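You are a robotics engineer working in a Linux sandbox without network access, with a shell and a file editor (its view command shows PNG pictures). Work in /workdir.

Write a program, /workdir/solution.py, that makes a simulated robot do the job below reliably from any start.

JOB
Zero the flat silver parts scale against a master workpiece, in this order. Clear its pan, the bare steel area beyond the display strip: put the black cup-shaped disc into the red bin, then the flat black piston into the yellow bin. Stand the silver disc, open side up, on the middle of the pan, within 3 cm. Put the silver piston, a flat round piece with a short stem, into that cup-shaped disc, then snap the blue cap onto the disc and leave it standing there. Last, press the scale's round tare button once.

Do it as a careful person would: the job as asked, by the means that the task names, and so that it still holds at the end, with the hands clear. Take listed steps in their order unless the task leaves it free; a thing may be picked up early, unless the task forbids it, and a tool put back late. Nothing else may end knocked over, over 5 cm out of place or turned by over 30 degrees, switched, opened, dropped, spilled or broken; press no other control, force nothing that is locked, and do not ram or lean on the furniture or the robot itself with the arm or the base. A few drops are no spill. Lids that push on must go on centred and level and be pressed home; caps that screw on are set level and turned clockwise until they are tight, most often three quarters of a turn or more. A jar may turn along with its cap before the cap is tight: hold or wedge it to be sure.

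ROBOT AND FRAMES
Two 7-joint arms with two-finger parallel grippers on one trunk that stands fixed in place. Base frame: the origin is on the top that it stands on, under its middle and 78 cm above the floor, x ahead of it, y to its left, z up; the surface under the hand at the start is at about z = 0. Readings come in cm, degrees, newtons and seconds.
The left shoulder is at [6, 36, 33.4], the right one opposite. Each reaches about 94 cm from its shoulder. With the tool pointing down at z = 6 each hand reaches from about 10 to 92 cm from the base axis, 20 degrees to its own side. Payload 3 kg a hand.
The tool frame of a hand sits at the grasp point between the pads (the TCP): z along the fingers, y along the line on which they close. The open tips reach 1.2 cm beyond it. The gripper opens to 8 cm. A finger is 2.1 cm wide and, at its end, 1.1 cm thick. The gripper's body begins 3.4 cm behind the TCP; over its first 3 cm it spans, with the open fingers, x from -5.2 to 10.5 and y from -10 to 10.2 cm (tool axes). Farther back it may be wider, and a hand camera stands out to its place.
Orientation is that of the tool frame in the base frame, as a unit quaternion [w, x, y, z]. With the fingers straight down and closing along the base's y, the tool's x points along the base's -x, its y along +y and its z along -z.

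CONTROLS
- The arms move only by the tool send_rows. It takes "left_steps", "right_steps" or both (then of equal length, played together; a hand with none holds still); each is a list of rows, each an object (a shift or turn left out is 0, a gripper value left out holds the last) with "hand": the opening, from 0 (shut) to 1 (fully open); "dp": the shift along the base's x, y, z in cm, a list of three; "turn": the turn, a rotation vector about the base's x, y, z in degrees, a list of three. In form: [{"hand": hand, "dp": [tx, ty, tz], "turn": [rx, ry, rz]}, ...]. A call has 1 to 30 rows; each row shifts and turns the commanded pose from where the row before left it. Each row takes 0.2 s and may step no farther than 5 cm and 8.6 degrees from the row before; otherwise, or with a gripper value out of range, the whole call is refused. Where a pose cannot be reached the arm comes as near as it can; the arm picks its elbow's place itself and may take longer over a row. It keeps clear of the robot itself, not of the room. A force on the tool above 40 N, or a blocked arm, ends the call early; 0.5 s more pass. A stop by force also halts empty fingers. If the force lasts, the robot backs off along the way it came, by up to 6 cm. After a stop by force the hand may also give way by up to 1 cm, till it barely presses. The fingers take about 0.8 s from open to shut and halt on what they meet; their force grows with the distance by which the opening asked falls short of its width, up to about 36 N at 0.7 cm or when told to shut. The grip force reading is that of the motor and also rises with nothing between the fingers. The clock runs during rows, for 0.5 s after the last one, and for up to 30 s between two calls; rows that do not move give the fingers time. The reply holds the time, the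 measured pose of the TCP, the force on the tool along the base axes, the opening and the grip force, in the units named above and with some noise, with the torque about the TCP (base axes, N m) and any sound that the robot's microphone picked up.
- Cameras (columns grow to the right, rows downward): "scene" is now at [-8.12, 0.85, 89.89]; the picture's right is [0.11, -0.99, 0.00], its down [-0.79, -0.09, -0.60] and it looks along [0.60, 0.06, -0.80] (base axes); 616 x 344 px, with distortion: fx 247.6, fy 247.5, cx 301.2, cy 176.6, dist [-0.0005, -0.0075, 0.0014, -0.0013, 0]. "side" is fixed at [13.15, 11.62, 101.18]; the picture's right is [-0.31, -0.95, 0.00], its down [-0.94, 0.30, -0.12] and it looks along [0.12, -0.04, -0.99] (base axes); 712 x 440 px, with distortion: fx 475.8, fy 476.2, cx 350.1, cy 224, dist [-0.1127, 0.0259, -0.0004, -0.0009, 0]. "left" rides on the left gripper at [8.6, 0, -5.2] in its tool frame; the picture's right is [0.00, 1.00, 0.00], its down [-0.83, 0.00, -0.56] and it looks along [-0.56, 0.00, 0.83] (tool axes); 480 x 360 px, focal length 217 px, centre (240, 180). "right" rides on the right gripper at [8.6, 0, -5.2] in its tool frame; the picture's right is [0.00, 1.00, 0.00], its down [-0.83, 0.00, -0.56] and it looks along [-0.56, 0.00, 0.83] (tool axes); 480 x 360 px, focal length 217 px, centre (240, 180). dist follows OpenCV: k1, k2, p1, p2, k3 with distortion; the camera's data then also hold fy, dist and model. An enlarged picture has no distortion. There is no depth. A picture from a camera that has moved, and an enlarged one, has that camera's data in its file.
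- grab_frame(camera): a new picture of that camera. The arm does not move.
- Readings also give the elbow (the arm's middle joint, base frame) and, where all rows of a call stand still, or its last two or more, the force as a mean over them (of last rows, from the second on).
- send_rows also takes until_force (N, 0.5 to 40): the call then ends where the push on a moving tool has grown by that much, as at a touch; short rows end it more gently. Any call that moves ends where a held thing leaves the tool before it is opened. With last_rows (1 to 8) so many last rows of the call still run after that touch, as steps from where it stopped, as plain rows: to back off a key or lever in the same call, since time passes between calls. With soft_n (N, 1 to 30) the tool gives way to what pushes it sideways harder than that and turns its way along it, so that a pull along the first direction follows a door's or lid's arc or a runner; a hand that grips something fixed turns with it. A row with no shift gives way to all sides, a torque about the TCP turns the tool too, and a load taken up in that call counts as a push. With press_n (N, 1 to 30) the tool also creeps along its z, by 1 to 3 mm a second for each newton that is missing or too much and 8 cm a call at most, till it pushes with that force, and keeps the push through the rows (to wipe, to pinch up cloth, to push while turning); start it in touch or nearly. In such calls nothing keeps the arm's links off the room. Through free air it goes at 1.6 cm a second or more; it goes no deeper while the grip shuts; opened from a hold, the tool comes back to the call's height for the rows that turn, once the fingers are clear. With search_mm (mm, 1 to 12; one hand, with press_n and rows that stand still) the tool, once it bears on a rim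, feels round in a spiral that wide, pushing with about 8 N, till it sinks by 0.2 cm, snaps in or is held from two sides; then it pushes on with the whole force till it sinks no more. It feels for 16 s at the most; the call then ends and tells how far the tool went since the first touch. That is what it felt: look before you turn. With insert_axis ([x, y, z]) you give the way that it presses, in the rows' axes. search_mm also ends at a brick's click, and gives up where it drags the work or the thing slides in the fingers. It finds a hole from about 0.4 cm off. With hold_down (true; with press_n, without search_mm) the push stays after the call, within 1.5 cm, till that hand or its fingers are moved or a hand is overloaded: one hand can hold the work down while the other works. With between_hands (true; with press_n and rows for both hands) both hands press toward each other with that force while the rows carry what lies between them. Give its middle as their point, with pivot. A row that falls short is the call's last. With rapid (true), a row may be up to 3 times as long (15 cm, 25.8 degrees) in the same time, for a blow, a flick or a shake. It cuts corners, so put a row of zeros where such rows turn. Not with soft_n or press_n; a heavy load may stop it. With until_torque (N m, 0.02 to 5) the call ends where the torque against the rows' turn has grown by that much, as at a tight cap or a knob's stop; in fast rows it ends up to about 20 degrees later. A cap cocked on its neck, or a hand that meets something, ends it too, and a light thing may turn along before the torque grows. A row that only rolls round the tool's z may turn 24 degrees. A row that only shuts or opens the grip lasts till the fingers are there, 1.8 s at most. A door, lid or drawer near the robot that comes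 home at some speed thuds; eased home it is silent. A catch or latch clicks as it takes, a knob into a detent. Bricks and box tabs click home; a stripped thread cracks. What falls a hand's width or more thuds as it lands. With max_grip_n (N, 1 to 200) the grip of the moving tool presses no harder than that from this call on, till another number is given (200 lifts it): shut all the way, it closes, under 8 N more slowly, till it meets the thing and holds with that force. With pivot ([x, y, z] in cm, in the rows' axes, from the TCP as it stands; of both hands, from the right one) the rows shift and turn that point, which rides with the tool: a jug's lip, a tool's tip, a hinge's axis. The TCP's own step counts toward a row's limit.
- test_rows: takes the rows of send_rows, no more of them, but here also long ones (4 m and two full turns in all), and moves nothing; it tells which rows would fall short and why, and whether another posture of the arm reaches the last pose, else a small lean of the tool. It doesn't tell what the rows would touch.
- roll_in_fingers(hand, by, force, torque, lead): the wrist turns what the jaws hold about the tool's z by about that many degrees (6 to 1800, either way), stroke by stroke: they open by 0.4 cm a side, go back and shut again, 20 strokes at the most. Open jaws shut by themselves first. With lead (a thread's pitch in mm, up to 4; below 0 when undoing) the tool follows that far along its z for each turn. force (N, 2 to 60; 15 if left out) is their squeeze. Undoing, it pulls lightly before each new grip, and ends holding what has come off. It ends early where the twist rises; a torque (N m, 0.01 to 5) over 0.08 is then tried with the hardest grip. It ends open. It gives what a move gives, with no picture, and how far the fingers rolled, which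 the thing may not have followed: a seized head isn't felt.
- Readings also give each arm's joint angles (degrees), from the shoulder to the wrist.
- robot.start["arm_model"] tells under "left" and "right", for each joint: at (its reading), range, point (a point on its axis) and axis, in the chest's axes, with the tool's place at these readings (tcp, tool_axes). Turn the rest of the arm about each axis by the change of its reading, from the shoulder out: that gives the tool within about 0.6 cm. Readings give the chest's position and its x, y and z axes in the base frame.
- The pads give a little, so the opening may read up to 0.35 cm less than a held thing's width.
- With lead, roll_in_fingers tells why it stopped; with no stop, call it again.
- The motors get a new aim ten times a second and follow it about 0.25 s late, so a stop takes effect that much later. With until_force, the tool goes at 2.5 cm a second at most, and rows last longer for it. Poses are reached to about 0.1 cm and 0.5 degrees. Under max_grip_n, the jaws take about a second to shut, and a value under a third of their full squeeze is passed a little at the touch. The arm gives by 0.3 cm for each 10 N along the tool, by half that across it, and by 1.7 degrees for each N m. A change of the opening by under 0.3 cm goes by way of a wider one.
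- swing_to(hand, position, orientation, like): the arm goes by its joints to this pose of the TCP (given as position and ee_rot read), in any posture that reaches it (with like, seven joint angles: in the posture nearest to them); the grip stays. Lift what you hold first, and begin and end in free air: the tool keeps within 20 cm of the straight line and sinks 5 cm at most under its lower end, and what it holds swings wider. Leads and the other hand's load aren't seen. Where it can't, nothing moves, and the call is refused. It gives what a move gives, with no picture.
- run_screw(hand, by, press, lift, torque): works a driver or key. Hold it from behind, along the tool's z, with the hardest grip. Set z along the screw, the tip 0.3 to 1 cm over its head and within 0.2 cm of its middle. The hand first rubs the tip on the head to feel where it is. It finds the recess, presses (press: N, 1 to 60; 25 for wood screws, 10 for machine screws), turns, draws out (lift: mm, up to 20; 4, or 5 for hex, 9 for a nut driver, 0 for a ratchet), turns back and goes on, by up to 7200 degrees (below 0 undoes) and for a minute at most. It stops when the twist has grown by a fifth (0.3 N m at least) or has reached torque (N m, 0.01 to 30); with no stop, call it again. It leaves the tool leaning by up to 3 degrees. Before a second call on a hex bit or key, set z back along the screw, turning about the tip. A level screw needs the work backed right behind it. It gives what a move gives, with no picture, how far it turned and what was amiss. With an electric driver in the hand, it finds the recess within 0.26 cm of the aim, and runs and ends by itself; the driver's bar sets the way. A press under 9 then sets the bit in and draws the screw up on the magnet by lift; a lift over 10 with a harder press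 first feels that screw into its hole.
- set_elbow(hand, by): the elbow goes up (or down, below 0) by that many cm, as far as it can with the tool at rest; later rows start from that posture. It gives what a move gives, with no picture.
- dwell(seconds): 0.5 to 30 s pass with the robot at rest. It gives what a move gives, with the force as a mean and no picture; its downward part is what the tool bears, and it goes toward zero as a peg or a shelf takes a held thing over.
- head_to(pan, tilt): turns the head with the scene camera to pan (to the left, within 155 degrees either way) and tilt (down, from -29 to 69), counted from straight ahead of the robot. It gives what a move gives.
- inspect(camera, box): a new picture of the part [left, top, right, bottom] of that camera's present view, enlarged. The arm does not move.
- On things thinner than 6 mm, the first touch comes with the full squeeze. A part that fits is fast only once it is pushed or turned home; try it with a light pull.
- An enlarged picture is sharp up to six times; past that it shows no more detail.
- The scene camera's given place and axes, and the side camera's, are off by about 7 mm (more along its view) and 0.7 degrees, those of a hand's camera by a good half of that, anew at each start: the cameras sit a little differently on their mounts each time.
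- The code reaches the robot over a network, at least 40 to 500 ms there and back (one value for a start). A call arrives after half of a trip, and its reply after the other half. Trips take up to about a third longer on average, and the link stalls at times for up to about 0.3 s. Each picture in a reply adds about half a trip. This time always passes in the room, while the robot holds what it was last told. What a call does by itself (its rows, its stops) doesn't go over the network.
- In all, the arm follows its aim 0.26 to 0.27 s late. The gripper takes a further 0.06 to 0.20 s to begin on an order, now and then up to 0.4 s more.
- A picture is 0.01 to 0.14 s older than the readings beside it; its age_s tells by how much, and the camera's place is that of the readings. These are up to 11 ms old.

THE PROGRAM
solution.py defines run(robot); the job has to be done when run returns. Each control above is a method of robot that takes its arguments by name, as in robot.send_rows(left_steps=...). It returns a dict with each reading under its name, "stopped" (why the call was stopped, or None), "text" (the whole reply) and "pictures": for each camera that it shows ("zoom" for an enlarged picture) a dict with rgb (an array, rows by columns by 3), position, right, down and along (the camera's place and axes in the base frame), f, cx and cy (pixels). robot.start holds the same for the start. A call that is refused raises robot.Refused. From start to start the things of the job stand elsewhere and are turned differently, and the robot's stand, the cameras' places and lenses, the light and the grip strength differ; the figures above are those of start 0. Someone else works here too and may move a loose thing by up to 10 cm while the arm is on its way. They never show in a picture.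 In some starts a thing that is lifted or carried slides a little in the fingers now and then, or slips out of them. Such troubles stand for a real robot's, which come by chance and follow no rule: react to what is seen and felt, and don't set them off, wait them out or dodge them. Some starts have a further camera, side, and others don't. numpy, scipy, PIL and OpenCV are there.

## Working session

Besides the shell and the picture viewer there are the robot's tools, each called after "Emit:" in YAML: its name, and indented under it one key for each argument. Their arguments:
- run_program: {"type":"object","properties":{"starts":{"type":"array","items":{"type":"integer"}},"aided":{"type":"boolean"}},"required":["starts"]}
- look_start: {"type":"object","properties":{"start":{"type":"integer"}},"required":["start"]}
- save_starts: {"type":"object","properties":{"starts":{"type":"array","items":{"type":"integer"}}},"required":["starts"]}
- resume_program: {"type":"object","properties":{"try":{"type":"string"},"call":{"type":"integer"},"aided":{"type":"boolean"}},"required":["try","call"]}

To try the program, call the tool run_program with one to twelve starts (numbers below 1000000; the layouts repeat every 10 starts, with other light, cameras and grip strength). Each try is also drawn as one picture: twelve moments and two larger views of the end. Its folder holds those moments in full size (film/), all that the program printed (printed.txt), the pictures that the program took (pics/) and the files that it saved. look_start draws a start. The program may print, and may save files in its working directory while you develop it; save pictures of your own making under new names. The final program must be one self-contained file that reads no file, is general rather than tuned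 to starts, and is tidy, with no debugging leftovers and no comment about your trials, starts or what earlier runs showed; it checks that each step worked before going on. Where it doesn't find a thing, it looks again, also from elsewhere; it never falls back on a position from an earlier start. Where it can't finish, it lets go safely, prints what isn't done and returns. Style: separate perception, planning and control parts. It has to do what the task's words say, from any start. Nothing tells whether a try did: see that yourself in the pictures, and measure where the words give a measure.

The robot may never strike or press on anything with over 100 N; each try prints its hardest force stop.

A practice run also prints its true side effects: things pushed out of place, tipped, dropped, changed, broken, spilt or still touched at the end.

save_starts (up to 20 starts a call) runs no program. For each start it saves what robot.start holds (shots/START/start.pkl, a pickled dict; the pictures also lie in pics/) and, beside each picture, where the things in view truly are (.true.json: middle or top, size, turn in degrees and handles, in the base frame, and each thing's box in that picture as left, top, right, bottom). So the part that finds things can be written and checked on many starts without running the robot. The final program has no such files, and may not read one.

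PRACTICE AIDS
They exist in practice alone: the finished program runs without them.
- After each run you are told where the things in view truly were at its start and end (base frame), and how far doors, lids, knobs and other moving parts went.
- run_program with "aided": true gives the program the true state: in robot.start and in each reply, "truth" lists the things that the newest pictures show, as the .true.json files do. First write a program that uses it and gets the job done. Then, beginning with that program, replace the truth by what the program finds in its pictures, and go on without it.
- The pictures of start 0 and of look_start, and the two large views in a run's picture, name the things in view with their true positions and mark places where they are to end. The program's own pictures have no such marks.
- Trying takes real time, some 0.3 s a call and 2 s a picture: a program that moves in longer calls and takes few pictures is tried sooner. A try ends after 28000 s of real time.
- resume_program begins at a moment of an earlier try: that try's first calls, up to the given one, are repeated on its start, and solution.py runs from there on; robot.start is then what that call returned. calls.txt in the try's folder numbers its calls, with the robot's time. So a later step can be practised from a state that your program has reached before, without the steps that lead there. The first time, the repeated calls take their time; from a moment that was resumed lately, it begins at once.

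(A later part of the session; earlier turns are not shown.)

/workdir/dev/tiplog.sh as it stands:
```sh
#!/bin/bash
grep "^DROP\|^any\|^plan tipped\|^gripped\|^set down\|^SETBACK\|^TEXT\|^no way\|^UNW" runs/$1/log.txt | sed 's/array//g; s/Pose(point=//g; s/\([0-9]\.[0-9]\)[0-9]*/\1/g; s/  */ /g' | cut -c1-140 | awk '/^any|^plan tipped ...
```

Emit:
run_program:
  starts: [87,88,89,90,91,92,93,94,95,96,97,98]

```text
start 87: the program ran to its end; ended at 353 s after 194 calls; force stops 0; side effects: none; picture: runs/046_start87/film.png
truly, at the start (base frame, cm): disc middle [40.8, 1.3, 2.9], turned -11.0 degrees; rejects bin middle [38.3, 28.0, 2.5], turned 21.0 degrees; piston middle [37.0, 6.8, 2.6], turned -168.0 degrees; pistons bin middle [47.9, -24.4, 2.5], turned 166.0 degrees; disc middle [34.9, 14.4, 1.3], turned 76.0 degrees; parts scale pan top [36.7, 1.1, 1.8], turned -90.0 degrees; piston middle [47.3, 9.6, 0.8], turned 2.0 degrees; parts scale tare button middle [28.7, -4.1, 1.9], slid to -0.0 (shut 0.0, open 0.2); disc middle [56.4, 11.1, 16.1], turned 0.0 degrees; emergency stop middle [49.0, 39.9, 8.1], slid to 0.0 (shut 0.0, open 0.8); pallet plate middle [59.5, 4.8, 13.0], turned 0.0 degrees; conveyor stop button middle [43.2, 39.9, 6.0], slid to -0.0 (shut 0.0, open 0.4); conveyor start button middle [43.2, 43.8, 6.0], slid to -0.0 (shut 0.0, open 0.4); belt speed dial middle [44.1, 48.5, 6.4], turned to 0.0 degrees (shut -45.0, open 45.0); cap middle [45.4, -11.0, 0.4], turned 0.0 degrees; main switch middle [49.6, 55.3, 6.4], turned to 90.0 degrees (shut 0.0, open 90.0)
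truly, at the end (base frame, cm): disc middle [38.9, 28.0, 1.4], turned 36.0 degrees; rejects bin middle [38.3, 28.0, 2.5], turned 21.0 degrees; piston middle [47.9, -24.4, 1.1], turned -168.0 degrees; pistons bin middle [47.9, -24.4, 2.5], turned 166.0 degrees; disc middle [37.2, 1.3, 3.1], turned 74.0 degrees; parts scale pan top [36.7, 1.1, 1.8], turned -90.0 degrees; piston middle [37.2, 1.3, 3.1], turned 3.0 degrees; parts scale tare button middle [28.7, -4.1, 1.9], slid to -0.0 (shut 0.0, open 0.2); pallet gate middle [47.1, 65.0, 13.5], slid to 0.0 (shut 0.0, open 2.4); press lever middle [43.5, 90.5, 32.0], turned to -0.0 degrees (shut 0.0, open 90.0); destination switch middle [44.3, 55.3, 6.4], turned to -45.0 degrees (shut -45.0, open 45.0); belt speed dial middle [44.1, 48.5, 6.4], turned to 0.0 degrees (shut -45.0, open 45.0); main switch middle [49.6, 55.3, 6.4], turned to 90.0 degrees (shut 0.0, open 90.0); conveyor start button middle [43.2, 43.8, 6.0], slid to -0.0 (shut 0.0, open 0.4); emergency stop middle [49.0, 39.9, 8.1], slid to 0.0 (shut 0.0, open 0.8); conveyor stop button middle [43.2, 39.9, 6.0], slid to -0.0 (shut 0.0, open 0.4)
truly, parts that move: parts scale tare button slides from 0 (shut) to 2 (open) mm: -0 at the start, -0 to -0 on the way, -0 at the end; emergency stop slides from 0 (shut) to 8 (open) mm: 0 at the start, 0 to 0 on the way, 0 at the end; conveyor stop button slides from 0 (shut) to 4 (open) mm: -0 at the start, -0 to -0 on the way, -0 at the end; conveyor start button slides from 0 (shut) to 4 (open) mm: -0 at the start, -0 to -0 on the way, -0 at the end; belt speed dial turns from -45 (shut) to 45 (open) degrees: 0 at the start, 0 to 0 on the way, 0 at the end; main switch turns from 0 (shut) to 90 (open) degrees: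 90 at the start, 90 to 90 on the way, 90 at the end; pallet gate slides from 0 (shut) to 24 (open) mm: 0 at the start, 0 to 0 on the way, 0 at the end; destination switch turns from -45 (shut) to 45 (open) degrees: -45 at the start, -45 to -45 on the way, -45 at the end
Setback: the black disc was not where it had been seen.
Done.

start 88: the program ran to its end; ended at 545 s after 297 calls; force stops 0; side effects: none; picture: runs/046_start88/film.png
truly, at the start (base frame, cm): disc middle [22.1, -13.1, 2.9], turned 97.0 degrees; rejects bin middle [23.7, 18.7, 2.5], turned -157.0 degrees; piston middle [23.3, -4.4, 2.6], turned 0.0 degrees; pistons bin middle [27.2, -35.9, 2.5], turned -140.0 degrees; disc middle [14.9, 6.4, 1.3], turned 97.0 degrees; parts scale pan top [23.3, -7.9, 1.8], turned -90.0 degrees; piston middle [39.8, 0.6, 0.8], turned 28.0 degrees; parts scale tare button middle [15.3, -13.1, 1.9], slid to -0.0 (shut 0.0, open 0.2); pallet plate middle [49.5, 4.8, 13.0], turned 0.0 degrees; disc middle [46.4, 11.1, 16.1], turned 0.0 degrees; cap middle [32.0, -20.0, 0.4], turned 0.0 degrees
truly, at the end (base frame, cm): disc middle [24.2, 18.5, 1.4], turned 147.0 degrees; rejects bin middle [23.7, 18.7, 2.5], turned -157.0 degrees; piston middle [28.6, -34.7, 1.1], turned 47.0 degrees; pistons bin middle [27.2, -35.9, 2.5], turned -140.0 degrees; disc middle [24.3, -8.2, 3.1], turned 91.0 degrees; parts scale pan top [23.3, -7.9, 1.8], turned -90.0 degrees; piston middle [24.4, -8.1, 3.1], turned 28.0 degrees; parts scale tare button middle [15.3, -13.1, 1.9], slid to -0.0 (shut 0.0, open 0.2); pallet gate middle [37.1, 65.0, 13.5], slid to 0.0 (shut 0.0, open 2.4); destination switch middle [34.3, 55.3, 6.4], turned to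 -45.0 degrees (shut -45.0, open 45.0); main switch middle [39.6, 55.3, 6.4], turned to 90.0 degrees (shut 0.0, open 90.0); belt speed dial middle [34.1, 48.5, 6.4], turned to 0.0 degrees (shut -45.0, open 45.0); emergency stop middle [39.0, 39.9, 8.1], slid to 0.0 (shut 0.0, open 0.8); conveyor start button middle [33.2, 43.8, 6.0], slid to -0.0 (shut 0.0, open 0.4); conveyor stop button middle [33.2, 39.9, 6.0], slid to -0.0 (shut 0.0, open 0.4)
truly, parts that move: parts scale tare button slides from 0 (shut) to 2 (open) mm: -0 at the start, -0 to -0 on the way, -0 at the end; destination switch turns from -45 (shut) to 45 (open) degrees: -45 at the start, -45 to -45 on the way, -45 at the end; main switch turns from 0 (shut) to 90 (open) degrees: 90 at the start, 90 to 90 on the way, 90 at the end; belt speed dial turns from -45 (shut) to 45 (open) degrees: 0 at the start, 0 to 0 on the way, 0 at the end; emergency stop slides from 0 (shut) to 8 (open) mm: 0 at the start, 0 to 0 on the way, 0 at the end; conveyor start button slides from 0 (shut) to 4 (open) mm: -0 at the start, -0 to -0 on the way, -0 at the end; conveyor stop button slides from 0 (shut) to 4 (open) mm: -0 at the start, -0 to -0 on the way, -0 at the end; pallet gate slides from 0 (shut) to 24 (open) mm: 0 at the start, 0 to 0 on the way, 0 at the end
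Done.

start 89: the program ran to its end; ended at 345 s after 197 calls; force stops 0; side effects: none; picture: runs/046_start89/film.png
truly, at the start (base frame, cm): disc middle [30.7, -10.6, 2.9], turned 72.0 degrees; rejects bin middle [32.4, 23.5, 2.5], turned 101.0 degrees; piston middle [29.7, -3.0, 2.6], turned 47.0 degrees; pistons bin middle [37.8, -38.9, 2.5], turned -180.0 degrees; disc middle [29.2, 9.7, 1.3], turned -141.0 degrees; parts scale pan top [28.3, -7.9, 1.8], turned -90.0 degrees; piston middle [44.6, 0.3, 0.8], turned -21.0 degrees; parts scale tare button middle [20.3, -13.1, 1.9], slid to -0.0 (shut 0.0, open 0.2); disc middle [51.4, 6.1, 16.1], turned 0.0 degrees; pallet plate middle [54.5, -0.2, 13.0], turned 0.0 degrees; emergency stop middle [44.0, 34.9, 8.1], slid to 0.0 (shut 0.0, open 0.8); conveyor stop button middle [38.2, 34.9, 6.0], slid to -0.0 (shut 0.0, open 0.4); conveyor start button middle [38.2, 38.8, 6.0], slid to -0.0 (shut 0.0, open 0.4); belt speed dial middle [39.1, 43.5, 6.4], turned to 0.0 degrees (shut -45.0, open 45.0); cap middle [37.0, -19.9, 0.4], turned 0.0 degrees
truly, at the end (base frame, cm): disc middle [32.3, 23.1, 1.4], turned 53.0 degrees; rejects bin middle [32.4, 23.5, 2.5], turned 101.0 degrees; piston middle [40.2, -39.0, 1.1], turned -4.0 degrees; pistons bin middle [37.8, -38.9, 2.5], turned -180.0 degrees; disc middle [12.8, 9.8, 1.3], turned -119.0 degrees; parts scale pan top [28.3, -7.9, 1.8], turned -90.0 degrees; piston middle [12.8, 9.8, 1.3], turned -29.0 degrees; parts scale tare button middle [20.3, -13.1, 1.9], slid to -0.0 (shut 0.0, open 0.2); pallet gate middle [42.1, 60.0, 13.5], slid to 0.0 (shut 0.0, open 2.4); press lever middle [38.5, 85.5, 32.0], turned to -0.0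 degrees (shut 0.0, open 90.0); destination switch middle [39.3, 50.3, 6.4], turned to -45.0 degrees (shut -45.0, open 45.0); main switch middle [44.6, 50.3, 6.4], turned to 90.0 degrees (shut 0.0, open 90.0); belt speed dial middle [39.1, 43.5, 6.4], turned to 0.0 degrees (shut -45.0, open 45.0); press ram middle [35.0, 90.0, 19.5], slid to 0.0 (shut 0.0, open 6.6); conveyor start button middle [38.2, 38.8, 6.0], slid to -0.0 (shut 0.0, open 0.4); emergency stop middle [44.0, 34.9, 8.1], slid to 0.0 (shut 0.0, open 0.8)
truly, parts that move: parts scale tare button slides from 0 (shut) to 2 (open) mm: -0 at the start, -0 to -0 on the way, -0 at the end; emergency stop slides from 0 (shut) to 8 (open) mm: 0 at the start, 0 to 0 on the way, 0 at the end; conveyor stop button slides from 0 (shut) to 4 (open) mm: -0 at the start, -0 to -0 on the way, -0 at the end; conveyor start button slides from 0 (shut) to 4 (open) mm: -0 at the start, -0 to -0 on the way, -0 at the end; belt speed dial turns from -45 (shut) to 45 (open) degrees: 0 at the start, 0 to 0 on the way, 0 at the end; pallet gate slides from 0 (shut) to 24 (open) mm: 0 at the start, 0 to 0 on the way, 0 at the end; press lever turns from 0 (shut) to 90 (open) degrees: -0 at the start, -0 to -0 on the way, -0 at the end; destination switch turns from -45 (shut) to 45 (open) degrees: -45 at the start, -45 to -45 on the way, -45 at the end
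Setback: the silver disc is no longer in its place.
Setback: the blue cap met something on its way down.
Setback: the blue cap met something on its way down.
Setback: the blue cap met something on its way down.
Setback: the blue cap met something on its way down.
Setback: the blue cap met something on its way down.
While withdrawing: the blue cap met something on its way down.
Not done: snap the blue cap on; press the tare button.

start 90: the program ran to its end; ended at 322 s after 173 calls; force stops 0; side effects: none; picture: runs/046_start90/film.png
truly, at the start (base frame, cm): disc middle [30.8, 6.7, 2.9], turned -151.0 degrees; rejects bin middle [39.5, 31.0, 2.5], turned -84.0 degrees; piston middle [36.3, 13.3, 2.6], turned -117.0 degrees; pistons bin middle [49.5, -13.6, 2.5], turned 88.0 degrees; disc middle [25.3, 22.3, 1.3], turned 169.0 degrees; parts scale pan top [33.3, 10.2, 1.8], turned -90.0 degrees; piston middle [48.0, 10.4, 0.8], turned -123.0 degrees; parts scale tare button middle [25.3, 5.0, 1.9], slid to -0.0 (shut 0.0, open 0.2); pallet plate middle [59.5, 9.8, 13.0], turned 0.0 degrees; disc middle [56.4, 16.1, 16.1], turned 0.0 degrees; emergency stop middle [49.0, 44.9, 8.1], slid to 0.0 (shut 0.0, open 0.8); conveyor stop button middle [43.2, 44.9, 6.0], slid to -0.0 (shut 0.0, open 0.4); conveyor start button middle [43.2, 48.8, 6.0], slid to -0.0 (shut 0.0, open 0.4); belt speed dial middle [44.1, 53.5, 6.4], turned to 0.0 degrees (shut -45.0, open 45.0); destination switch middle [44.3, 60.3, 6.4], turned to -45.0 degrees (shut -45.0, open 45.0); main switch middle [49.6, 60.3, 6.4], turned to 90.0 degrees (shut 0.0, open 90.0)
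truly, at the end (base frame, cm): disc middle [39.3, 31.5, 1.4], turned 179.0 degrees; rejects bin middle [39.5, 31.0, 2.5], turned -84.0 degrees; piston middle [48.8, -13.4, 1.1], turned -146.0 degrees; pistons bin middle [49.5, -13.6, 2.5], turned 88.0 degrees; disc middle [33.5, 10.7, 3.1], turned 173.0 degrees; parts scale pan top [33.3, 10.2, 1.8], turned -90.0 degrees; piston middle [33.6, 10.7, 3.1], turned -123.0 degrees; parts scale tare button middle [25.3, 5.0, 1.9], slid to -0.0 (shut 0.0, open 0.2); pallet gate middle [47.1, 70.0, 13.5], slid to 0.0 (shut 0.0, open 2.4); belt speed dial middle [44.1, 53.5, 6.4], turned to 0.0 degrees (shut -45.0, open 45.0); destination switch middle [44.3, 60.3, 6.4], turned to -45.0 degrees (shut -45.0, open 45.0); conveyor start button middle [43.2, 48.8, 6.0], slid to -0.0 (shut 0.0, open 0.4); main switch middle [49.6, 60.3, 6.4], turned to 90.0 degrees (shut 0.0, open 90.0); emergency stop middle [49.0, 44.9, 8.1], slid to 0.0 (shut 0.0, open 0.8); conveyor stop button middle [43.2, 44.9, 6.0], slid to -0.0 (shut 0.0, open 0.4); disc tray middle [26.5, 60.0, 0.8], turned 0.0 degrees
truly, parts that move: parts scale tare button slides from 0 (shut) to 2 (open) mm: -0 at the start, -0 to -0 on the way, -0 at the end; emergency stop slides from 0 (shut) to 8 (open) mm: 0 at the start, 0 to 0 on the way, 0 at the end; conveyor stop button slides from 0 (shut) to 4 (open) mm: -0 at the start, -0 to -0 on the way, -0 at the end; conveyor start button slides from 0 (shut) to 4 (open) mm: -0 at the start, -0 to -0 on the way, -0 at the end; belt speed dial turns from -45 (shut) to 45 (open) degrees: 0 at the start, 0 to 0 on the way, 0 at the end; destination switch turns from -45 (shut) to 45 (open) degrees: -45 at the start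, -45 to -45 on the way, -45 at the end; main switch turns from 0 (shut) to 90 (open) degrees: 90 at the start, 90 to 90 on the way, 90 at the end; pallet gate slides from 0 (shut) to 24 (open) mm: 0 at the start, 0 to 0 on the way, 0 at the end
Done.

start 91: the program ran to its end; ended at 479 s after 212 calls; force stops 0; side effects: none; picture: runs/046_start91/film.png
truly, at the start (base frame, cm): disc middle [26.0, -6.3, 2.9], turned 133.0 degrees; rejects bin middle [30.3, 30.7, 2.5], turned 11.0 degrees; piston middle [30.8, 4.4, 2.6], turned 67.0 degrees; pistons bin middle [35.9, -24.0, 2.5], turned -4.0 degrees; disc middle [24.5, 16.5, 1.3], turned -167.0 degrees; parts scale pan top [28.3, -0.5, 1.8], turned -90.0 degrees; piston middle [39.4, 4.1, 0.8], turned -43.0 degrees; parts scale tare button middle [20.3, -5.7, 1.9], slid to -0.0 (shut 0.0, open 0.2); disc middle [51.4, 16.1, 16.1], turned 0.0 degrees; pallet plate middle [54.5, 9.8, 13.0], turned 0.0 degrees; emergency stop middle [44.0, 44.9, 8.1], slid to 0.0 (shut 0.0, open 0.8); cap middle [37.0, -12.5, 0.4], turned 0.0 degrees; conveyor stop button middle [38.2, 44.9, 6.0], slid to -0.0 (shut 0.0, open 0.4); conveyor start button middle [38.2, 48.8, 6.0], slid to -0.0 (shut 0.0, open 0.4); belt speed dial middle [39.1, 53.5, 6.4], turned to 0.0 degrees (shut -45.0, open 45.0)
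truly, at the end (base frame, cm): disc middle [30.6, 30.7, 1.4], turned 162.0 degrees; rejects bin middle [30.3, 30.7, 2.5], turned 12.0 degrees; piston middle [36.7, -24.5, 1.1], turned 46.0 degrees; pistons bin middle [35.9, -24.0, 2.5], turned -4.0 degrees; disc middle [28.1, 0.0, 3.1], turned -164.0 degrees; parts scale pan top [28.3, -0.5, 1.8], turned -90.0 degrees; piston middle [28.0, 0.0, 3.1], turned -45.0 degrees; parts scale tare button middle [20.3, -5.7, 1.9], slid to -0.0 (shut 0.0, open 0.2); pallet gate middle [42.1, 70.0, 13.5], slid to 0.0 (shut 0.0, open 2.4); destination switch middle [39.3, 60.3, 6.4], turned to -45.0 degrees (shut -45.0, open 45.0); belt speed dial middle [39.1, 53.5, 6.4], turned to 0.0 degrees (shut -45.0, open 45.0); main switch middle [44.6, 60.3, 6.4], turned to 90.0 degrees (shut 0.0, open 90.0); conveyor start button middle [38.2, 48.8, 6.0], slid to -0.0 (shut 0.0, open 0.4); emergency stop middle [44.0, 44.9, 8.1], slid to 0.0 (shut 0.0, open 0.8); conveyor stop button middle [38.2, 44.9, 6.0], slid to -0.0 (shut 0.0, open 0.4); press lever middle [38.5, 95.5, 32.0], turned to -0.0 degrees (shut 0.0, open 90.0)
truly, parts that move: parts scale tare button slides from 0 (shut) to 2 (open) mm: -0 at the start, -0 to -0 on the way, -0 at the end; emergency stop slides from 0 (shut) to 8 (open) mm: 0 at the start, 0 to 0 on the way, 0 at the end; conveyor stop button slides from 0 (shut) to 4 (open) mm: -0 at the start, -0 to -0 on the way, -0 at the end; conveyor start button slides from 0 (shut) to 4 (open) mm: -0 at the start, -0 to -0 on the way, -0 at the end; belt speed dial turns from -45 (shut) to 45 (open) degrees: 0 at the start, 0 to 0 on the way, 0 at the end; pallet gate slides from 0 (shut) to 24 (open) mm: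 0 at the start, 0 to 0 on the way, 0 at the end; destination switch turns from -45 (shut) to 45 (open) degrees: -45 at the start, -45 to -45 on the way, -45 at the end; main switch turns from 0 (shut) to 90 (open) degrees: 90 at the start, 90 to 90 on the way, 90 at the end
Done.

start 92: the program ran to its end; ended at 357 s after 202 calls; force stops 0; side effects: none; picture: runs/046_start92/film.png
truly, at the start (base frame, cm): disc middle [26.4, -9.1, 2.9], turned 82.0 degrees; rejects bin middle [28.5, 18.9, 2.5], turned -75.0 degrees; piston middle [24.3, -2.6, 2.6], turned -93.0 degrees; pistons bin middle [39.5, -29.2, 2.5], turned 172.0 degrees; disc middle [15.5, 9.5, 1.3], turned 166.0 degrees; parts scale pan top [23.3, -4.8, 1.8], turned -90.0 degrees; piston middle [35.5, -1.4, 0.8], turned -10.0 degrees; parts scale tare button middle [15.3, -10.0, 1.9], slid to -0.0 (shut 0.0, open 0.2); disc middle [46.4, 11.1, 16.1], turned 0.0 degrees; pallet plate middle [49.5, 4.8, 13.0], turned 0.0 degrees; cap middle [32.0, -16.8, 0.4], turned 0.0 degrees; emergency stop middle [39.0, 39.9, 8.1], slid to 0.0 (shut 0.0, open 0.8)
truly, at the end (base frame, cm): disc middle [28.9, 19.5, 1.4], turned 62.0 degrees; rejects bin middle [28.5, 18.9, 2.5], turned -75.0 degrees; piston middle [41.5, -29.4, 1.1], turned -105.0 degrees; pistons bin middle [39.5, -29.2, 2.5], turned 172.0 degrees; disc middle [23.4, -3.8, 3.1], turned 161.0 degrees; parts scale pan top [23.3, -4.8, 1.8], turned -90.0 degrees; piston middle [23.4, -3.8, 3.1], turned 41.0 degrees; parts scale tare button middle [15.3, -10.0, 1.9], slid to -0.0 (shut 0.0, open 0.2); pallet gate middle [37.1, 65.0, 13.5], slid to 0.0 (shut 0.0, open 2.4); press lever middle [33.5, 90.5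, 32.0], turned to -0.0 degrees (shut 0.0, open 90.0); destination switch middle [34.3, 55.3, 6.4], turned to -45.0 degrees (shut -45.0, open 45.0); main switch middle [39.6, 55.3, 6.4], turned to 90.0 degrees (shut 0.0, open 90.0); belt speed dial middle [34.1, 48.5, 6.4], turned to 0.0 degrees (shut -45.0, open 45.0); emergency stop middle [39.0, 39.9, 8.1], slid to 0.0 (shut 0.0, open 0.8); conveyor start button middle [33.2, 43.8, 6.0], slid to -0.0 (shut 0.0, open 0.4); conveyor stop button middle [33.2, 39.9, 6.0], slid to -0.0 (shut 0.0, open 0.4)
truly, parts that move: parts scale tare button slides from 0 (shut) to 2 (open) mm: -0 at the start, -0 to -0 on the way, -0 at the end; emergency stop slides from 0 (shut) to 8 (open) mm: 0 at the start, 0 to 0 on the way, 0 at the end; pallet gate slides from 0 (shut) to 24 (open) mm: 0 at the start, 0 to 0 on the way, 0 at the end; press lever turns from 0 (shut) to 90 (open) degrees: -0 at the start, -0 to -0 on the way, -0 at the end; destination switch turns from -45 (shut) to 45 (open) degrees: -45 at the start, -45 to -45 on the way, -45 at the end; main switch turns from 0 (shut) to 90 (open) degrees: 90 at the start, 90 to 90 on the way, 90 at the end; belt speed dial turns from -45 (shut) to 45 (open) degrees: 0 at the start, 0 to 0 on the way, 0 at the end; conveyor start button slides from 0 (shut) to 4 (open) mm: -0 at the start, -0 to -0 on the way, -0 at the end
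Done.

start 93: the program ran to its end; ended at 336 s after 206 calls; force stops 0; side effects: none; picture: runs/046_start93/film.png
truly, at the start (base frame, cm): disc middle [25.1, 2.6, 2.9], turned -81.0 degrees; rejects bin middle [26.4, 27.0, 2.5], turned -171.0 degrees; piston middle [23.5, 10.1, 2.6], turned 99.0 degrees; pistons bin middle [40.6, -28.5, 2.5], turned 78.0 degrees; disc middle [17.5, 17.0, 1.3], turned 0.0 degrees; parts scale pan top [20.8, 6.1, 1.8], turned -90.0 degrees; piston middle [36.9, 4.2, 0.8], turned -70.0 degrees; parts scale tare button middle [12.8, 0.9, 1.9], slid to -0.0 (shut 0.0, open 0.2); pallet plate middle [49.5, 9.8, 13.0], turned 0.0 degrees; disc middle [46.4, 16.1, 16.1], turned 0.0 degrees; emergency stop middle [39.0, 44.9, 8.1], slid to 0.0 (shut 0.0, open 0.8); conveyor stop button middle [33.2, 44.9, 6.0], slid to -0.0 (shut 0.0, open 0.4); conveyor start button middle [33.2, 48.8, 6.0], slid to -0.0 (shut 0.0, open 0.4); belt speed dial middle [34.1, 53.5, 6.4], turned to 0.0 degrees (shut -45.0, open 45.0); cap middle [29.5, -6.0, 0.4], turned 0.0 degrees; main switch middle [39.6, 60.3, 6.4], turned to 90.0 degrees (shut 0.0, open 90.0)
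truly, at the end (base frame, cm): disc middle [26.5, 26.6, 1.4], turned -60.0 degrees; rejects bin middle [26.4, 27.0, 2.5], turned -171.0 degrees; piston middle [41.0, -26.8, 1.1], turned 32.0 degrees; pistons bin middle [40.6, -28.5, 2.5], turned 77.0 degrees; disc middle [20.4, 6.3, 3.1], turned -8.0 degrees; parts scale pan top [20.8, 6.1, 1.8], turned -90.0 degrees; piston middle [20.4, 6.3, 3.1], turned -70.0 degrees; parts scale tare button middle [12.8, 0.9, 1.9], slid to -0.0 (shut 0.0, open 0.2); pallet gate middle [37.1, 70.0, 13.5], slid to 0.0 (shut 0.0, open 2.4); destination switch middle [34.3, 60.3, 6.4], turned to -45.0 degrees (shut -45.0, open 45.0); belt speed dial middle [34.1, 53.5, 6.4], turned to 0.0 degrees (shut -45.0, open 45.0); main switch middle [39.6, 60.3, 6.4], turned to 90.0 degrees (shut 0.0, open 90.0); emergency stop middle [39.0, 44.9, 8.1], slid to 0.0 (shut 0.0, open 0.8); conveyor start button middle [33.2, 48.8, 6.0], slid to -0.0 (shut 0.0, open 0.4); conveyor stop button middle [33.2, 44.9, 6.0], slid to -0.0 (shut 0.0, open 0.4); press lever middle [33.5, 95.5, 32.0], turned to -0.0 degrees (shut 0.0, open 90.0)
truly, parts that move: parts scale tare button slides from 0 (shut) to 2 (open) mm: -0 at the start, -0 to -0 on the way, -0 at the end; emergency stop slides from 0 (shut) to 8 (open) mm: 0 at the start, 0 to 0 on the way, 0 at the end; conveyor stop button slides from 0 (shut) to 4 (open) mm: -0 at the start, -0 to -0 on the way, -0 at the end; conveyor start button slides from 0 (shut) to 4 (open) mm: -0 at the start, -0 to -0 on the way, -0 at the end; belt speed dial turns from -45 (shut) to 45 (open) degrees: 0 at the start, 0 to 0 on the way, 0 at the end; main switch turns from 0 (shut) to 90 (open) degrees: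 90 at the start, 90 to 90 on the way, 90 at the end; destination switch turns from -45 (shut) to 45 (open) degrees: -45 at the start, -45 to -45 on the way, -45 at the end; pallet gate slides from 0 (shut) to 24 (open) mm: 0 at the start, 0 to 0 on the way, 0 at the end
Setback: the silver piston slipped out of the fingers.
Done.

start 94: the program ran to its end; ended at 321 s after 176 calls; force stops 0; side effects: none; picture: runs/046_start94/film.png
truly, at the start (base frame, cm): disc middle [21.8, 0.5, 2.9], turned -160.0 degrees; rejects bin middle [32.3, 23.0, 2.5], turned -165.0 degrees; piston middle [18.1, 7.2, 2.6], turned 32.0 degrees; pistons bin middle [38.4, -29.0, 2.5], turned -23.0 degrees; disc middle [16.5, 18.2, 1.3], turned -55.0 degrees; parts scale pan top [23.3, 5.5, 1.8], turned -90.0 degrees; piston middle [35.9, 7.1, 0.8], turned -166.0 degrees; parts scale tare button middle [15.3, 0.3, 1.9], slid to -0.0 (shut 0.0, open 0.2); disc middle [46.4, 11.1, 16.1], turned 0.0 degrees; emergency stop middle [39.0, 39.9, 8.1], slid to 0.0 (shut 0.0, open 0.8); pallet plate middle [49.5, 4.8, 13.0], turned 0.0 degrees; conveyor stop button middle [33.2, 39.9, 6.0], slid to -0.0 (shut 0.0, open 0.4); conveyor start button middle [33.2, 43.8, 6.0], slid to -0.0 (shut 0.0, open 0.4); belt speed dial middle [34.1, 48.5, 6.4], turned to 0.0 degrees (shut -45.0, open 45.0); main switch middle [39.6, 55.3, 6.4], turned to 90.0 degrees (shut 0.0, open 90.0); destination switch middle [34.3, 55.3, 6.4], turned to -45.0 degrees (shut -45.0, open 45.0)
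truly, at the end (base frame, cm): disc middle [32.3, 22.6, 1.4], turned -150.0 degrees; rejects bin middle [32.3, 23.0, 2.5], turned -165.0 degrees; piston middle [38.3, -29.1, 1.1], turned -4.0 degrees; pistons bin middle [38.4, -29.0, 2.5], turned -23.0 degrees; disc middle [23.3, 5.6, 3.1], turned -30.0 degrees; parts scale pan top [23.3, 5.5, 1.8], turned -90.0 degrees; piston middle [23.3, 5.6, 3.1], turned -158.0 degrees; parts scale tare button middle [15.3, 0.3, 1.9], slid to -0.0 (shut 0.0, open 0.2); pallet gate middle [37.1, 65.0, 13.5], slid to 0.0 (shut 0.0, open 2.4); press lever middle [33.5, 90.5, 32.0], turned to -0.0 degrees (shut 0.0, open 90.0); destination switch middle [34.3, 55.3, 6.4], turned to -45.0 degrees (shut -45.0, open 45.0); main switch middle [39.6, 55.3, 6.4], turned to 90.0 degrees (shut 0.0, open 90.0); belt speed dial middle [34.1, 48.5, 6.4], turned to 0.0 degrees (shut -45.0, open 45.0); emergency stop middle [39.0, 39.9, 8.1], slid to 0.0 (shut 0.0, open 0.8); conveyor start button middle [33.2, 43.8, 6.0], slid to -0.0 (shut 0.0, open 0.4); conveyor stop button middle [33.2, 39.9, 6.0], slid to -0.0 (shut 0.0, open 0.4)
truly, parts that move: parts scale tare button slides from 0 (shut) to 2 (open) mm: -0 at the start, -0 to -0 on the way, -0 at the end; emergency stop slides from 0 (shut) to 8 (open) mm: 0 at the start, 0 to 0 on the way, 0 at the end; conveyor stop button slides from 0 (shut) to 4 (open) mm: -0 at the start, -0 to -0 on the way, -0 at the end; conveyor start button slides from 0 (shut) to 4 (open) mm: -0 at the start, -0 to -0 on the way, -0 at the end; belt speed dial turns from -45 (shut) to 45 (open) degrees: 0 at the start, 0 to 0 on the way, 0 at the end; main switch turns from 0 (shut) to 90 (open) degrees: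 90 at the start, 90 to 90 on the way, 90 at the end; destination switch turns from -45 (shut) to 45 (open) degrees: -45 at the start, -45 to -45 on the way, -45 at the end; pallet gate slides from 0 (shut) to 24 (open) mm: 0 at the start, 0 to 0 on the way, 0 at the end
Done.

start 95: the program ran to its end; ended at 393 s after 222 calls; force stops 0; side effects: none; picture: runs/046_start95/film.png
truly, at the start (base frame, cm): disc middle [31.8, -8.2, 2.9], turned 38.0 degrees; rejects bin middle [29.0, 24.2, 2.5], turned -152.0 degrees; piston middle [26.2, 0.4, 2.6], turned -75.0 degrees; pistons bin middle [37.3, -34.8, 2.5], turned -7.0 degrees; disc middle [13.9, 10.1, 1.3], turned 53.0 degrees; parts scale pan top [28.3, -2.8, 1.8], turned -90.0 degrees; piston middle [39.3, 8.5, 0.8], turned 19.0 degrees; parts scale tare button middle [20.3, -8.0, 1.9], slid to -0.0 (shut 0.0, open 0.2); disc middle [51.4, 11.1, 16.1], turned 0.0 degrees; pallet plate middle [54.5, 4.8, 13.0], turned 0.0 degrees; emergency stop middle [44.0, 39.9, 8.1], slid to 0.0 (shut 0.0, open 0.8); cap middle [37.0, -14.9, 0.4], turned 0.0 degrees; conveyor stop button middle [38.2, 39.9, 6.0], slid to -0.0 (shut 0.0, open 0.4); conveyor start button middle [38.2, 43.8, 6.0], slid to -0.0 (shut 0.0, open 0.4); belt speed dial middle [39.1, 48.5, 6.4], turned to 0.0 degrees (shut -45.0, open 45.0)
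truly, at the end (base frame, cm): disc middle [28.9, 24.2, 1.4], turned 87.0 degrees; rejects bin middle [29.0, 24.2, 2.5], turned -152.0 degrees; piston middle [39.3, -35.0, 1.1], turned -95.0 degrees; pistons bin middle [37.3, -34.8, 2.5], turned -7.0 degrees; disc middle [28.6, -3.2, 3.1], turned 56.0 degrees; parts scale pan top [28.3, -2.8, 1.8], turned -90.0 degrees; piston middle [28.6, -3.2, 3.1], turned 22.0 degrees; parts scale tare button middle [20.3, -8.0, 1.9], slid to -0.0 (shut 0.0, open 0.2); pallet gate middle [42.1, 65.0, 13.5], slid to 0.0 (shut 0.0, open 2.4); press lever middle [38.5, 90.5, 32.0], turned to -0.0 degrees (shut 0.0, open 90.0); destination switch middle [39.3, 55.3, 6.4], turned to -45.0 degrees (shut -45.0, open 45.0); belt speed dial middle [39.1, 48.5, 6.4], turned to 0.0 degrees (shut -45.0, open 45.0); main switch middle [44.6, 55.3, 6.4], turned to 90.0 degrees (shut 0.0, open 90.0); conveyor start button middle [38.2, 43.8, 6.0], slid to -0.0 (shut 0.0, open 0.4); emergency stop middle [44.0, 39.9, 8.1], slid to 0.0 (shut 0.0, open 0.8); conveyor stop button middle [38.2, 39.9, 6.0], slid to -0.0 (shut 0.0, open 0.4)
truly, parts that move: parts scale tare button slides from 0 (shut) to 2 (open) mm: -0 at the start, -0 to -0 on the way, -0 at the end; emergency stop slides from 0 (shut) to 8 (open) mm: 0 at the start, 0 to 0 on the way, 0 at the end; conveyor stop button slides from 0 (shut) to 4 (open) mm: -0 at the start, -0 to -0 on the way, -0 at the end; conveyor start button slides from 0 (shut) to 4 (open) mm: -0 at the start, -0 to -0 on the way, -0 at the end; belt speed dial turns from -45 (shut) to 45 (open) degrees: 0 at the start, 0 to 0 on the way, 0 at the end; pallet gate slides from 0 (shut) to 24 (open) mm: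 0 at the start, 0 to 0 on the way, 0 at the end; press lever turns from 0 (shut) to 90 (open) degrees: -0 at the start, -0 to -0 on the way, -0 at the end; destination switch turns from -45 (shut) to 45 (open) degrees: -45 at the start, -45 to -45 on the way, -45 at the end
Setback: the silver disc slipped out of the fingers.
Done.

start 96: the program ran to its end; ended at 351 s after 199 calls; force stops 0; side effects: none; picture: runs/046_start96/film.png
truly, at the start (base frame, cm): disc middle [26.9, 1.2, 2.9], turned -35.0 degrees; rejects bin middle [38.2, 29.2, 2.5], turned -23.0 degrees; piston middle [35.4, 6.0, 2.6], turned 106.0 degrees; pistons bin middle [41.5, -18.4, 2.5], turned 107.0 degrees; disc middle [19.7, 17.7, 1.3], turned -88.0 degrees; parts scale pan top [31.8, 6.1, 1.8], turned -90.0 degrees; piston middle [40.5, 10.0, 0.8], turned 0.0 degrees; parts scale tare button middle [23.8, 0.9, 1.9], slid to -0.0 (shut 0.0, open 0.2); emergency stop middle [39.0, 44.9, 8.1], slid to 0.0 (shut 0.0, open 0.8); disc middle [46.4, 16.1, 16.1], turned 0.0 degrees; pallet plate middle [49.5, 9.8, 13.0], turned 0.0 degrees; belt speed dial middle [34.1, 53.5, 6.4], turned to 0.0 degrees (shut -45.0, open 45.0); main switch middle [39.6, 60.3, 6.4], turned to 90.0 degrees (shut 0.0, open 90.0); destination switch middle [34.3, 60.3, 6.4], turned to -45.0 degrees (shut -45.0, open 45.0); cap middle [40.5, -6.0, 0.4], turned 0.0 degrees
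truly, at the end (base frame, cm): disc middle [38.4, 29.1, 1.4], turned -115.0 degrees; rejects bin middle [38.2, 29.2, 2.5], turned -23.0 degrees; piston middle [41.7, -18.6, 1.1], turned 106.0 degrees; pistons bin middle [41.5, -18.4, 2.5], turned 107.0 degrees; disc middle [32.3, 5.9, 3.1], turned -78.0 degrees; parts scale pan top [31.8, 6.1, 1.8], turned -90.0 degrees; piston middle [32.2, 5.8, 3.1], turned 12.0 degrees; parts scale tare button middle [23.8, 0.9, 1.9], slid to -0.0 (shut 0.0, open 0.2); pallet gate middle [37.1, 70.0, 13.5], slid to 0.0 (shut 0.0, open 2.4); destination switch middle [34.3, 60.3, 6.4], turned to -45.0 degrees (shut -45.0, open 45.0); belt speed dial middle [34.1, 53.5, 6.4], turned to 0.0 degrees (shut -45.0, open 45.0); main switch middle [39.6, 60.3, 6.4], turned to 90.0 degrees (shut 0.0, open 90.0); emergency stop middle [39.0, 44.9, 8.1], slid to 0.0 (shut 0.0, open 0.8); press lever middle [33.5, 95.5, 32.0], turned to -0.0 degrees (shut 0.0, open 90.0)
truly, parts that move: parts scale tare button slides from 0 (shut) to 2 (open) mm: -0 at the start, -0 to -0 on the way, -0 at the end; emergency stop slides from 0 (shut) to 8 (open) mm: 0 at the start, 0 to 0 on the way, 0 at the end; belt speed dial turns from -45 (shut) to 45 (open) degrees: 0 at the start, 0 to 0 on the way, 0 at the end; main switch turns from 0 (shut) to 90 (open) degrees: 90 at the start, 90 to 90 on the way, 90 at the end; destination switch turns from -45 (shut) to 45 (open) degrees: -45 at the start, -45 to -45 on the way, -45 at the end; pallet gate slides from 0 (shut) to 24 (open) mm: 0 at the start, 0 to 0 on the way, 0 at the end; conveyor stop button slides from 0 (shut) to 4 (open) mm: -0 at the start, -0 to -0 on the way, -0 at the end; conveyor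 start button slides from 0 (shut) to 4 (open) mm: -0 at the start, -0 to -0 on the way, -0 at the end
Setback: cannot see how the silver disc sits in the fingers.
Done.

start 97: the program ran to its end; ended at 308 s after 174 calls; force stops 0; side effects: none; picture: runs/046_start97/film.png
truly, at the start (base frame, cm): disc middle [40.8, 1.3, 2.9], turned -11.0 degrees; rejects bin middle [38.3, 28.0, 2.5], turned 21.0 degrees; piston middle [37.0, 6.8, 2.6], turned -168.0 degrees; pistons bin middle [47.9, -24.4, 2.5], turned 166.0 degrees; disc middle [34.9, 14.4, 1.3], turned 76.0 degrees; parts scale pan top [36.7, 1.1, 1.8], turned -90.0 degrees; piston middle [47.3, 9.6, 0.8], turned 2.0 degrees; parts scale tare button middle [28.7, -4.1, 1.9], slid to -0.0 (shut 0.0, open 0.2); disc middle [56.4, 11.1, 16.1], turned 0.0 degrees; emergency stop middle [49.0, 39.9, 8.1], slid to 0.0 (shut 0.0, open 0.8); pallet plate middle [59.5, 4.8, 13.0], turned 0.0 degrees; conveyor stop button middle [43.2, 39.9, 6.0], slid to -0.0 (shut 0.0, open 0.4); conveyor start button middle [43.2, 43.8, 6.0], slid to -0.0 (shut 0.0, open 0.4); cap middle [45.4, -11.0, 0.4], turned 0.0 degrees; belt speed dial middle [44.1, 48.5, 6.4], turned to 0.0 degrees (shut -45.0, open 45.0); main switch middle [49.6, 55.3, 6.4], turned to 90.0 degrees (shut 0.0, open 90.0)
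truly, at the end (base frame, cm): disc middle [37.9, 28.2, 1.4], turned 10.0 degrees; rejects bin middle [38.2, 28.0, 2.5], turned 21.0 degrees; piston middle [47.2, -24.0, 1.1], turned -173.0 degrees; pistons bin middle [47.9, -24.4, 2.5], turned 166.0 degrees; disc middle [36.9, 0.9, 3.1], turned 73.0 degrees; parts scale pan top [36.7, 1.1, 1.8], turned -90.0 degrees; piston middle [36.9, 0.9, 3.1], turned 12.0 degrees; parts scale tare button middle [28.7, -4.1, 1.9], slid to -0.0 (shut 0.0, open 0.2); pallet gate middle [47.1, 65.0, 13.5], slid to 0.0 (shut 0.0, open 2.4); press lever middle [43.5, 90.5, 32.0], turned to -0.0 degrees (shut 0.0, open 90.0); destination switch middle [44.3, 55.3, 6.4], turned to -45.0 degrees (shut -45.0, open 45.0); belt speed dial middle [44.1, 48.5, 6.4], turned to 0.0 degrees (shut -45.0, open 45.0); main switch middle [49.6, 55.3, 6.4], turned to 90.0 degrees (shut 0.0, open 90.0); conveyor start button middle [43.2, 43.8, 6.0], slid to -0.0 (shut 0.0, open 0.4); emergency stop middle [49.0, 39.9, 8.1], slid to 0.0 (shut 0.0, open 0.8); conveyor stop button middle [43.2, 39.9, 6.0], slid to -0.0 (shut 0.0, open 0.4)
truly, parts that move: parts scale tare button slides from 0 (shut) to 2 (open) mm: -0 at the start, -0 to -0 on the way, -0 at the end; emergency stop slides from 0 (shut) to 8 (open) mm: 0 at the start, 0 to 0 on the way, 0 at the end; conveyor stop button slides from 0 (shut) to 4 (open) mm: -0 at the start, -0 to -0 on the way, -0 at the end; conveyor start button slides from 0 (shut) to 4 (open) mm: -0 at the start, -0 to -0 on the way, -0 at the end; belt speed dial turns from -45 (shut) to 45 (open) degrees: 0 at the start, 0 to 0 on the way, 0 at the end; main switch turns from 0 (shut) to 90 (open) degrees: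 90 at the start, 90 to 90 on the way, 90 at the end; pallet gate slides from 0 (shut) to 24 (open) mm: 0 at the start, 0 to 0 on the way, 0 at the end; destination switch turns from -45 (shut) to 45 (open) degrees: -45 at the start, -45 to -45 on the way, -45 at the end
Done.

start 98: the program ran to its end; ended at 378 s after 227 calls; force stops 0; side effects: none; picture: runs/046_start98/film.png
truly, at the start (base frame, cm): disc middle [22.1, -13.1, 2.9], turned 97.0 degrees; rejects bin middle [23.7, 18.7, 2.5], turned -157.0 degrees; piston middle [23.3, -4.4, 2.6], turned 0.0 degrees; pistons bin middle [27.2, -35.9, 2.5], turned -140.0 degrees; disc middle [14.9, 6.4, 1.3], turned 97.0 degrees; parts scale pan top [23.3, -7.9, 1.8], turned -90.0 degrees; piston middle [39.8, 0.6, 0.8], turned 28.0 degrees; parts scale tare button middle [15.3, -13.1, 1.9], slid to -0.0 (shut 0.0, open 0.2); disc middle [46.4, 11.1, 16.1], turned 0.0 degrees; pallet plate middle [49.5, 4.8, 13.0], turned 0.0 degrees; emergency stop middle [39.0, 39.9, 8.1], slid to 0.0 (shut 0.0, open 0.8); cap middle [32.0, -20.0, 0.4], turned 0.0 degrees
truly, at the end (base frame, cm): disc middle [23.7, 19.0, 1.4], turned 146.0 degrees; rejects bin middle [23.7, 18.7, 2.5], turned -157.0 degrees; piston middle [29.0, -34.4, 1.1], turned -20.0 degrees; pistons bin middle [27.2, -35.9, 2.5], turned -140.0 degrees; disc middle [23.6, -7.5, 3.1], turned 92.0 degrees; parts scale pan top [23.3, -7.9, 1.8], turned -90.0 degrees; piston middle [23.6, -7.5, 3.1], turned 29.0 degrees; parts scale tare button middle [15.3, -13.1, 1.9], slid to -0.0 (shut 0.0, open 0.2); pallet gate middle [37.1, 65.0, 13.5], slid to 0.0 (shut 0.0, open 2.4); destination switch middle [34.3, 55.3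, 6.4], turned to -45.0 degrees (shut -45.0, open 45.0); main switch middle [39.6, 55.3, 6.4], turned to 90.0 degrees (shut 0.0, open 90.0); belt speed dial middle [34.1, 48.5, 6.4], turned to 0.0 degrees (shut -45.0, open 45.0); emergency stop middle [39.0, 39.9, 8.1], slid to 0.0 (shut 0.0, open 0.8); conveyor start button middle [33.2, 43.8, 6.0], slid to -0.0 (shut 0.0, open 0.4); conveyor stop button middle [33.2, 39.9, 6.0], slid to -0.0 (shut 0.0, open 0.4); measure button middle [23.6, 76.0, 2.7], slid to -0.0 (shut 0.0, open 0.4)
truly, parts that move: parts scale tare button slides from 0 (shut) to 2 (open) mm: -0 at the start, -0 to -0 on the way, -0 at the end; emergency stop slides from 0 (shut) to 8 (open) mm: 0 at the start, 0 to 0 on the way, 0 at the end; pallet gate slides from 0 (shut) to 24 (open) mm: 0 at the start, 0 to 0 on the way, 0 at the end; destination switch turns from -45 (shut) to 45 (open) degrees: -45 at the start, -45 to -45 on the way, -45 at the end; main switch turns from 0 (shut) to 90 (open) degrees: 90 at the start, 90 to 90 on the way, 90 at the end; belt speed dial turns from -45 (shut) to 45 (open) degrees: 0 at the start, 0 to 0 on the way, 0 at the end; conveyor start button slides from 0 (shut) to 4 (open) mm: -0 at the start, -0 to -0 on the way, -0 at the end; conveyor stop button slides from 0 (shut) to 4 (open) mm: -0 at the start, -0 to -0 on the way, -0 at the end
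Done.
```

```bash
cd /workdir; grep -n "" runs/046_start89/log.txt | sed -n '/plan silver piston/,$p' | sed 's/array//g; s/Pose(point=//g; s/\([0-9]\.[0-9][0-9]\)[0-9]*/\1/g; s/  */ /g' | grep -v "follow\|:scale" | cut -c1-150 | head -70
```

```text
96:plan silver piston ('right', ([44.73, 0.24, 2.25 ]), yaw=(-10.0), pitch=(20.0)), 2.6)
97:J right [14, 2, 40, 150, -7, 44, -10] [29.2, -5.8, 13.0]
98:J right [43, 19, 1, 136, -54, 21, 104] [42.3, 0.6, 8.8]
100:sight silver piston [44.74 0.24 0. ] -> [ 4.45e+01 2.60e-01 -1.00e-02] 0.65
101:J right [43, 29, -1, 130, -62, 17, 111] [44.0, 0.4, 3.5]
102:sight silver piston [44.51 0.26 -0. ] -> [4.44e+01 2.70e-01 2.00e-02] 0.59
103:J right [43, 31, -2, 129, -64, 16, 113] [44.5, 0.2, 2.4]
104:J right [43, 31, -2, 129, -64, 16, 113] [44.6, 0.3, 2.4]
105:gripped silver piston 0.64 [0.03 0. 0.11]
106:J right [134, 15, -74, 161, -16, 19, 116] [28.3, -8.0, 8.5]
107:load silver piston [-0.03 -0.08 -0.05] 0.9 0.64
108:cup [ 0.00 -0.00 -0. ] 0.66
109:J right [93, 7, -37, 162, 23, 13, 74] [28.7, -8.0, 7.5]
110:J right [125, 22, -60, 161, 7, 13, 99] [28.9, -8.2, 6.1]
111:entry silver piston -20 [ 0.4 -0.31 -0.49] None
112:J right [125, 22, -60, 161, 7, 13, 99] [28.9, -8.2, 6.1]
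113:J right [142, 20, -76, 162, 4, 19, 101] [28.1, -7.6, 8.9]
114:J right [157, 8, -111, 156, 34, 38, 36] [31.0, -9.1, 12.9]
115:sight silver disc [28.75 -8.27 1.8 ] -> [28.77 -8.33 1.77] 0.57
118:seated [ 0.02 -0.05 0. ] 0.49
119:plan blue cap ('right', ([ 37.27, -20.02, 1.61]), yaw=(-10.0), pitch=np.int64(-10)), 5.8)
120:J right [157, 8, -111, 156, 34, 38, 36] [31.0, -9.1, 12.9]
121:J right [138, -10, -118, 158, -9, 26, 40] [38.4, -20.2, 8.5]
124:sight blue cap [ 37.28 -20.02 0. ] -> [ 3.69e+01 -1.99e+01 2.00e-02] 0.69
125:J right [146, -28, -134, 154, -46, 22, 66] [37.2, -19.9, 2.6]
126:sight blue cap [ 36.93 -19.97 0. ] -> [ 3.69e+01 -1.99e+01 2.00e-02] 0.65
127:J right [143, -32, -133, 153, -55, 24, 72] [36.9, -20.0, 1.6]
128:J right [143, -32, -133, 153, -55, 24, 72] [36.9, -20.0, 1.6]
129:gripped blue cap 3.83 [-0.09 -0.09 -0.02]
130:J right [148, -23, -110, 157, -36, 27, 72] [28.7, -8.3, 7.9]
131:load blue cap [-0.04 -0.02 0.03] 0.6 0.64
132:cup [0.03 0.05 0. ] 0.56
133:J right [148, -33, -113, 152, -32, 36, 65] [28.4, -8.2, 6.7]
134:J right [155, -27, -119, 155, -42, 27, 75] [29.2, -8.2, 5.8]
135:entry blue cap -10 [ 0.46 0.05 -0.17] stopped in row 22 
136:J right [150, -26, -114, 156, -40, 28, 73] [29.2, -8.3, 7.0]
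137:J right [147, -24, -109, 157, -38, 28, 73] [28.7, -8.2, 7.9]
138:load blue cap [-0. -0.04 0.25] 0.9 0.63
139:cup [-0.14 0.01 0. ] 0.2
140:SETBACK the silver disc is no longer in its place [28.72 -8.19 7.9 ] 264.5
141:J right [154, -28, -118, 155, -44, 27, 76] [28.8, -8.2, 5.8]
142:J right [154, -28, -118, 155, -44, 27, 76] [28.8, -8.2, 5.8]
143:set down [0.05 0. 2.09] ([28.75, -8.19, 3.68]), yaw=(0.0), pitch=(-10.96))
144:J right [148, -27, -112, 156, -40, 29, 74] [28.7, -8.2, 7.2]
145:SETBACK the blue cap met something on its way down [28.69 -8.18 7.24] 271.2
146:J right [161, -32, -118, 153, -48, 28, 88] [24.8, -4.2, 5.7]
147:J right [161, -32, -118, 153, -48, 28, 88] [24.8, -4.2, 5.7]
148:set down [0.08 0.03 2.06] ([24.68, -4.17, 3.68]), yaw=(0.0), pitch=(-10.96))
149:J right [156, -31, -112, 154, -45, 30, 86] [24.7, -4.3, 7.2]
150:SETBACK the blue cap met something on its way down [24.73 -4.26 7.19] 278.1
151:J right [164, -77, -107, 132, -79, 68, 90] [24.8, 5.8, 3.9]
152:J right [164, -78, -106, 132, -80, 69, 90] [24.8, 5.8, 3.9]
153:set down [0.09 0.08 2.06] ([24.71, 5.72, 1.88]), yaw=(20.0), pitch=(-10.96))
154:J right [163, -77, -105, 132, -78, 70, 90] [24.7, 5.8, 5.4]
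155:SETBACK the blue cap met something on its way down [24.69 5.79 5.39] 286.4
156:TEST right ([20.69, 9.79, 1.88]), yaw=(20.0), pitch=(-10.96)) right hand would fall short: row 5, 6 (row 5: joint 1, 2 at its end (1 is at the sho
157:TEST right ([20.69, 9.79, 1.88]), yaw=(20.0), pitch=(-10.96)) right hand would fall short: row 5, 6 (row 5: joint 1, 2 at its end (1 is at the sho
158:TEST right ([20.69, 9.79, 1.88]), yaw=(20.0), pitch=(-10.96)) right hand would fall short: row 5, 7, 9 (row 5: joint 1, 2 at its end (1 is at the 
159:TEST right ([20.69, 9.79, 1.88]), yaw=(20.0), pitch=(-10.96)) right hand would fall short: row 8, 9 (row 8: joint 1, 2 at its end (1 is at the sho
160:TEST right ([20.69, 9.79, 1.88]), yaw=(20.0), pitch=(-10.96)) right hand would fall short: row 12, 15, 17 (row 12: joint 1, 2 at its end (1 is at 
161:TEST right ([20.69, 9.79, 1.88]), yaw=(20.0), pitch=(-10.96)) right hand would fall short: row 9, 10, 11, 12 (row 9: joint 1, 2 at its end (1 is a
162:TEST right ([20.69, 9.79, 1.88]), yaw=(20.0), pitch=(-10.96)) right hand would fall short: row 4, 5, 6, 7, 8, 9, 10, 11, 12, 13 (row 4: joint 1, 2
163:TEST right ([20.69, 9.79, 1.88]), yaw=(20.0), pitch=(-10.96)) right hand would fall short: row 5, 6 (row 5: joint 1, 2 at its end (1 is at the sho
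164:TEST right ([20.69, 9.79, 1.88]), yaw=(20.0), pitch=(-10.96)) right hand would fall short: row 5, 6 (row 5: joint 1, 2 at its end (1 is at the sho
165:TEST right ([20.69, 9.79, 1.88]), yaw=(20.0), pitch=(-10.96)) right hand would fall short: row 5, 7, 9 (row 5: joint 1, 2 at its end (1 is at the 
166:TEST right ([20.69, 9.79, 1.88]), yaw=(20.0), pitch=(-10.96)) right hand would fall short: row 8, 9 (row 8: joint 1, 2 at its end (1 is at the sho
167:TEST right ([20.69, 9.79, 1.88]), yaw=(20.0), pitch=(-10.96)) right hand would fall short: row 12, 15, 17 (row 12: joint 1, 2 at its end (1 is at 
168:TEST right ([20.69, 9.79, 1.88]), yaw=(20.0), pitch=(-10.96)) right hand would fall short: row 9, 10, 11, 12 (row 9: joint 1, 2 at its end (1 is a
169:TEST right ([20.69, 9.79, 1.88]), yaw=(20.0), pitch=(-10.96)) right hand would fall short: row 4, 5, 6, 7, 8, 9, 10, 11, 12, 13 (row 4: joint 1, 2
170:TEST right ([20.69, 9.79, 1.88]), yaw=(20.0), pitch=(-10.96)) right hand would fall short: row 5, 6 (row 5: joint 1, 2 at its end (1 is at the sho
```

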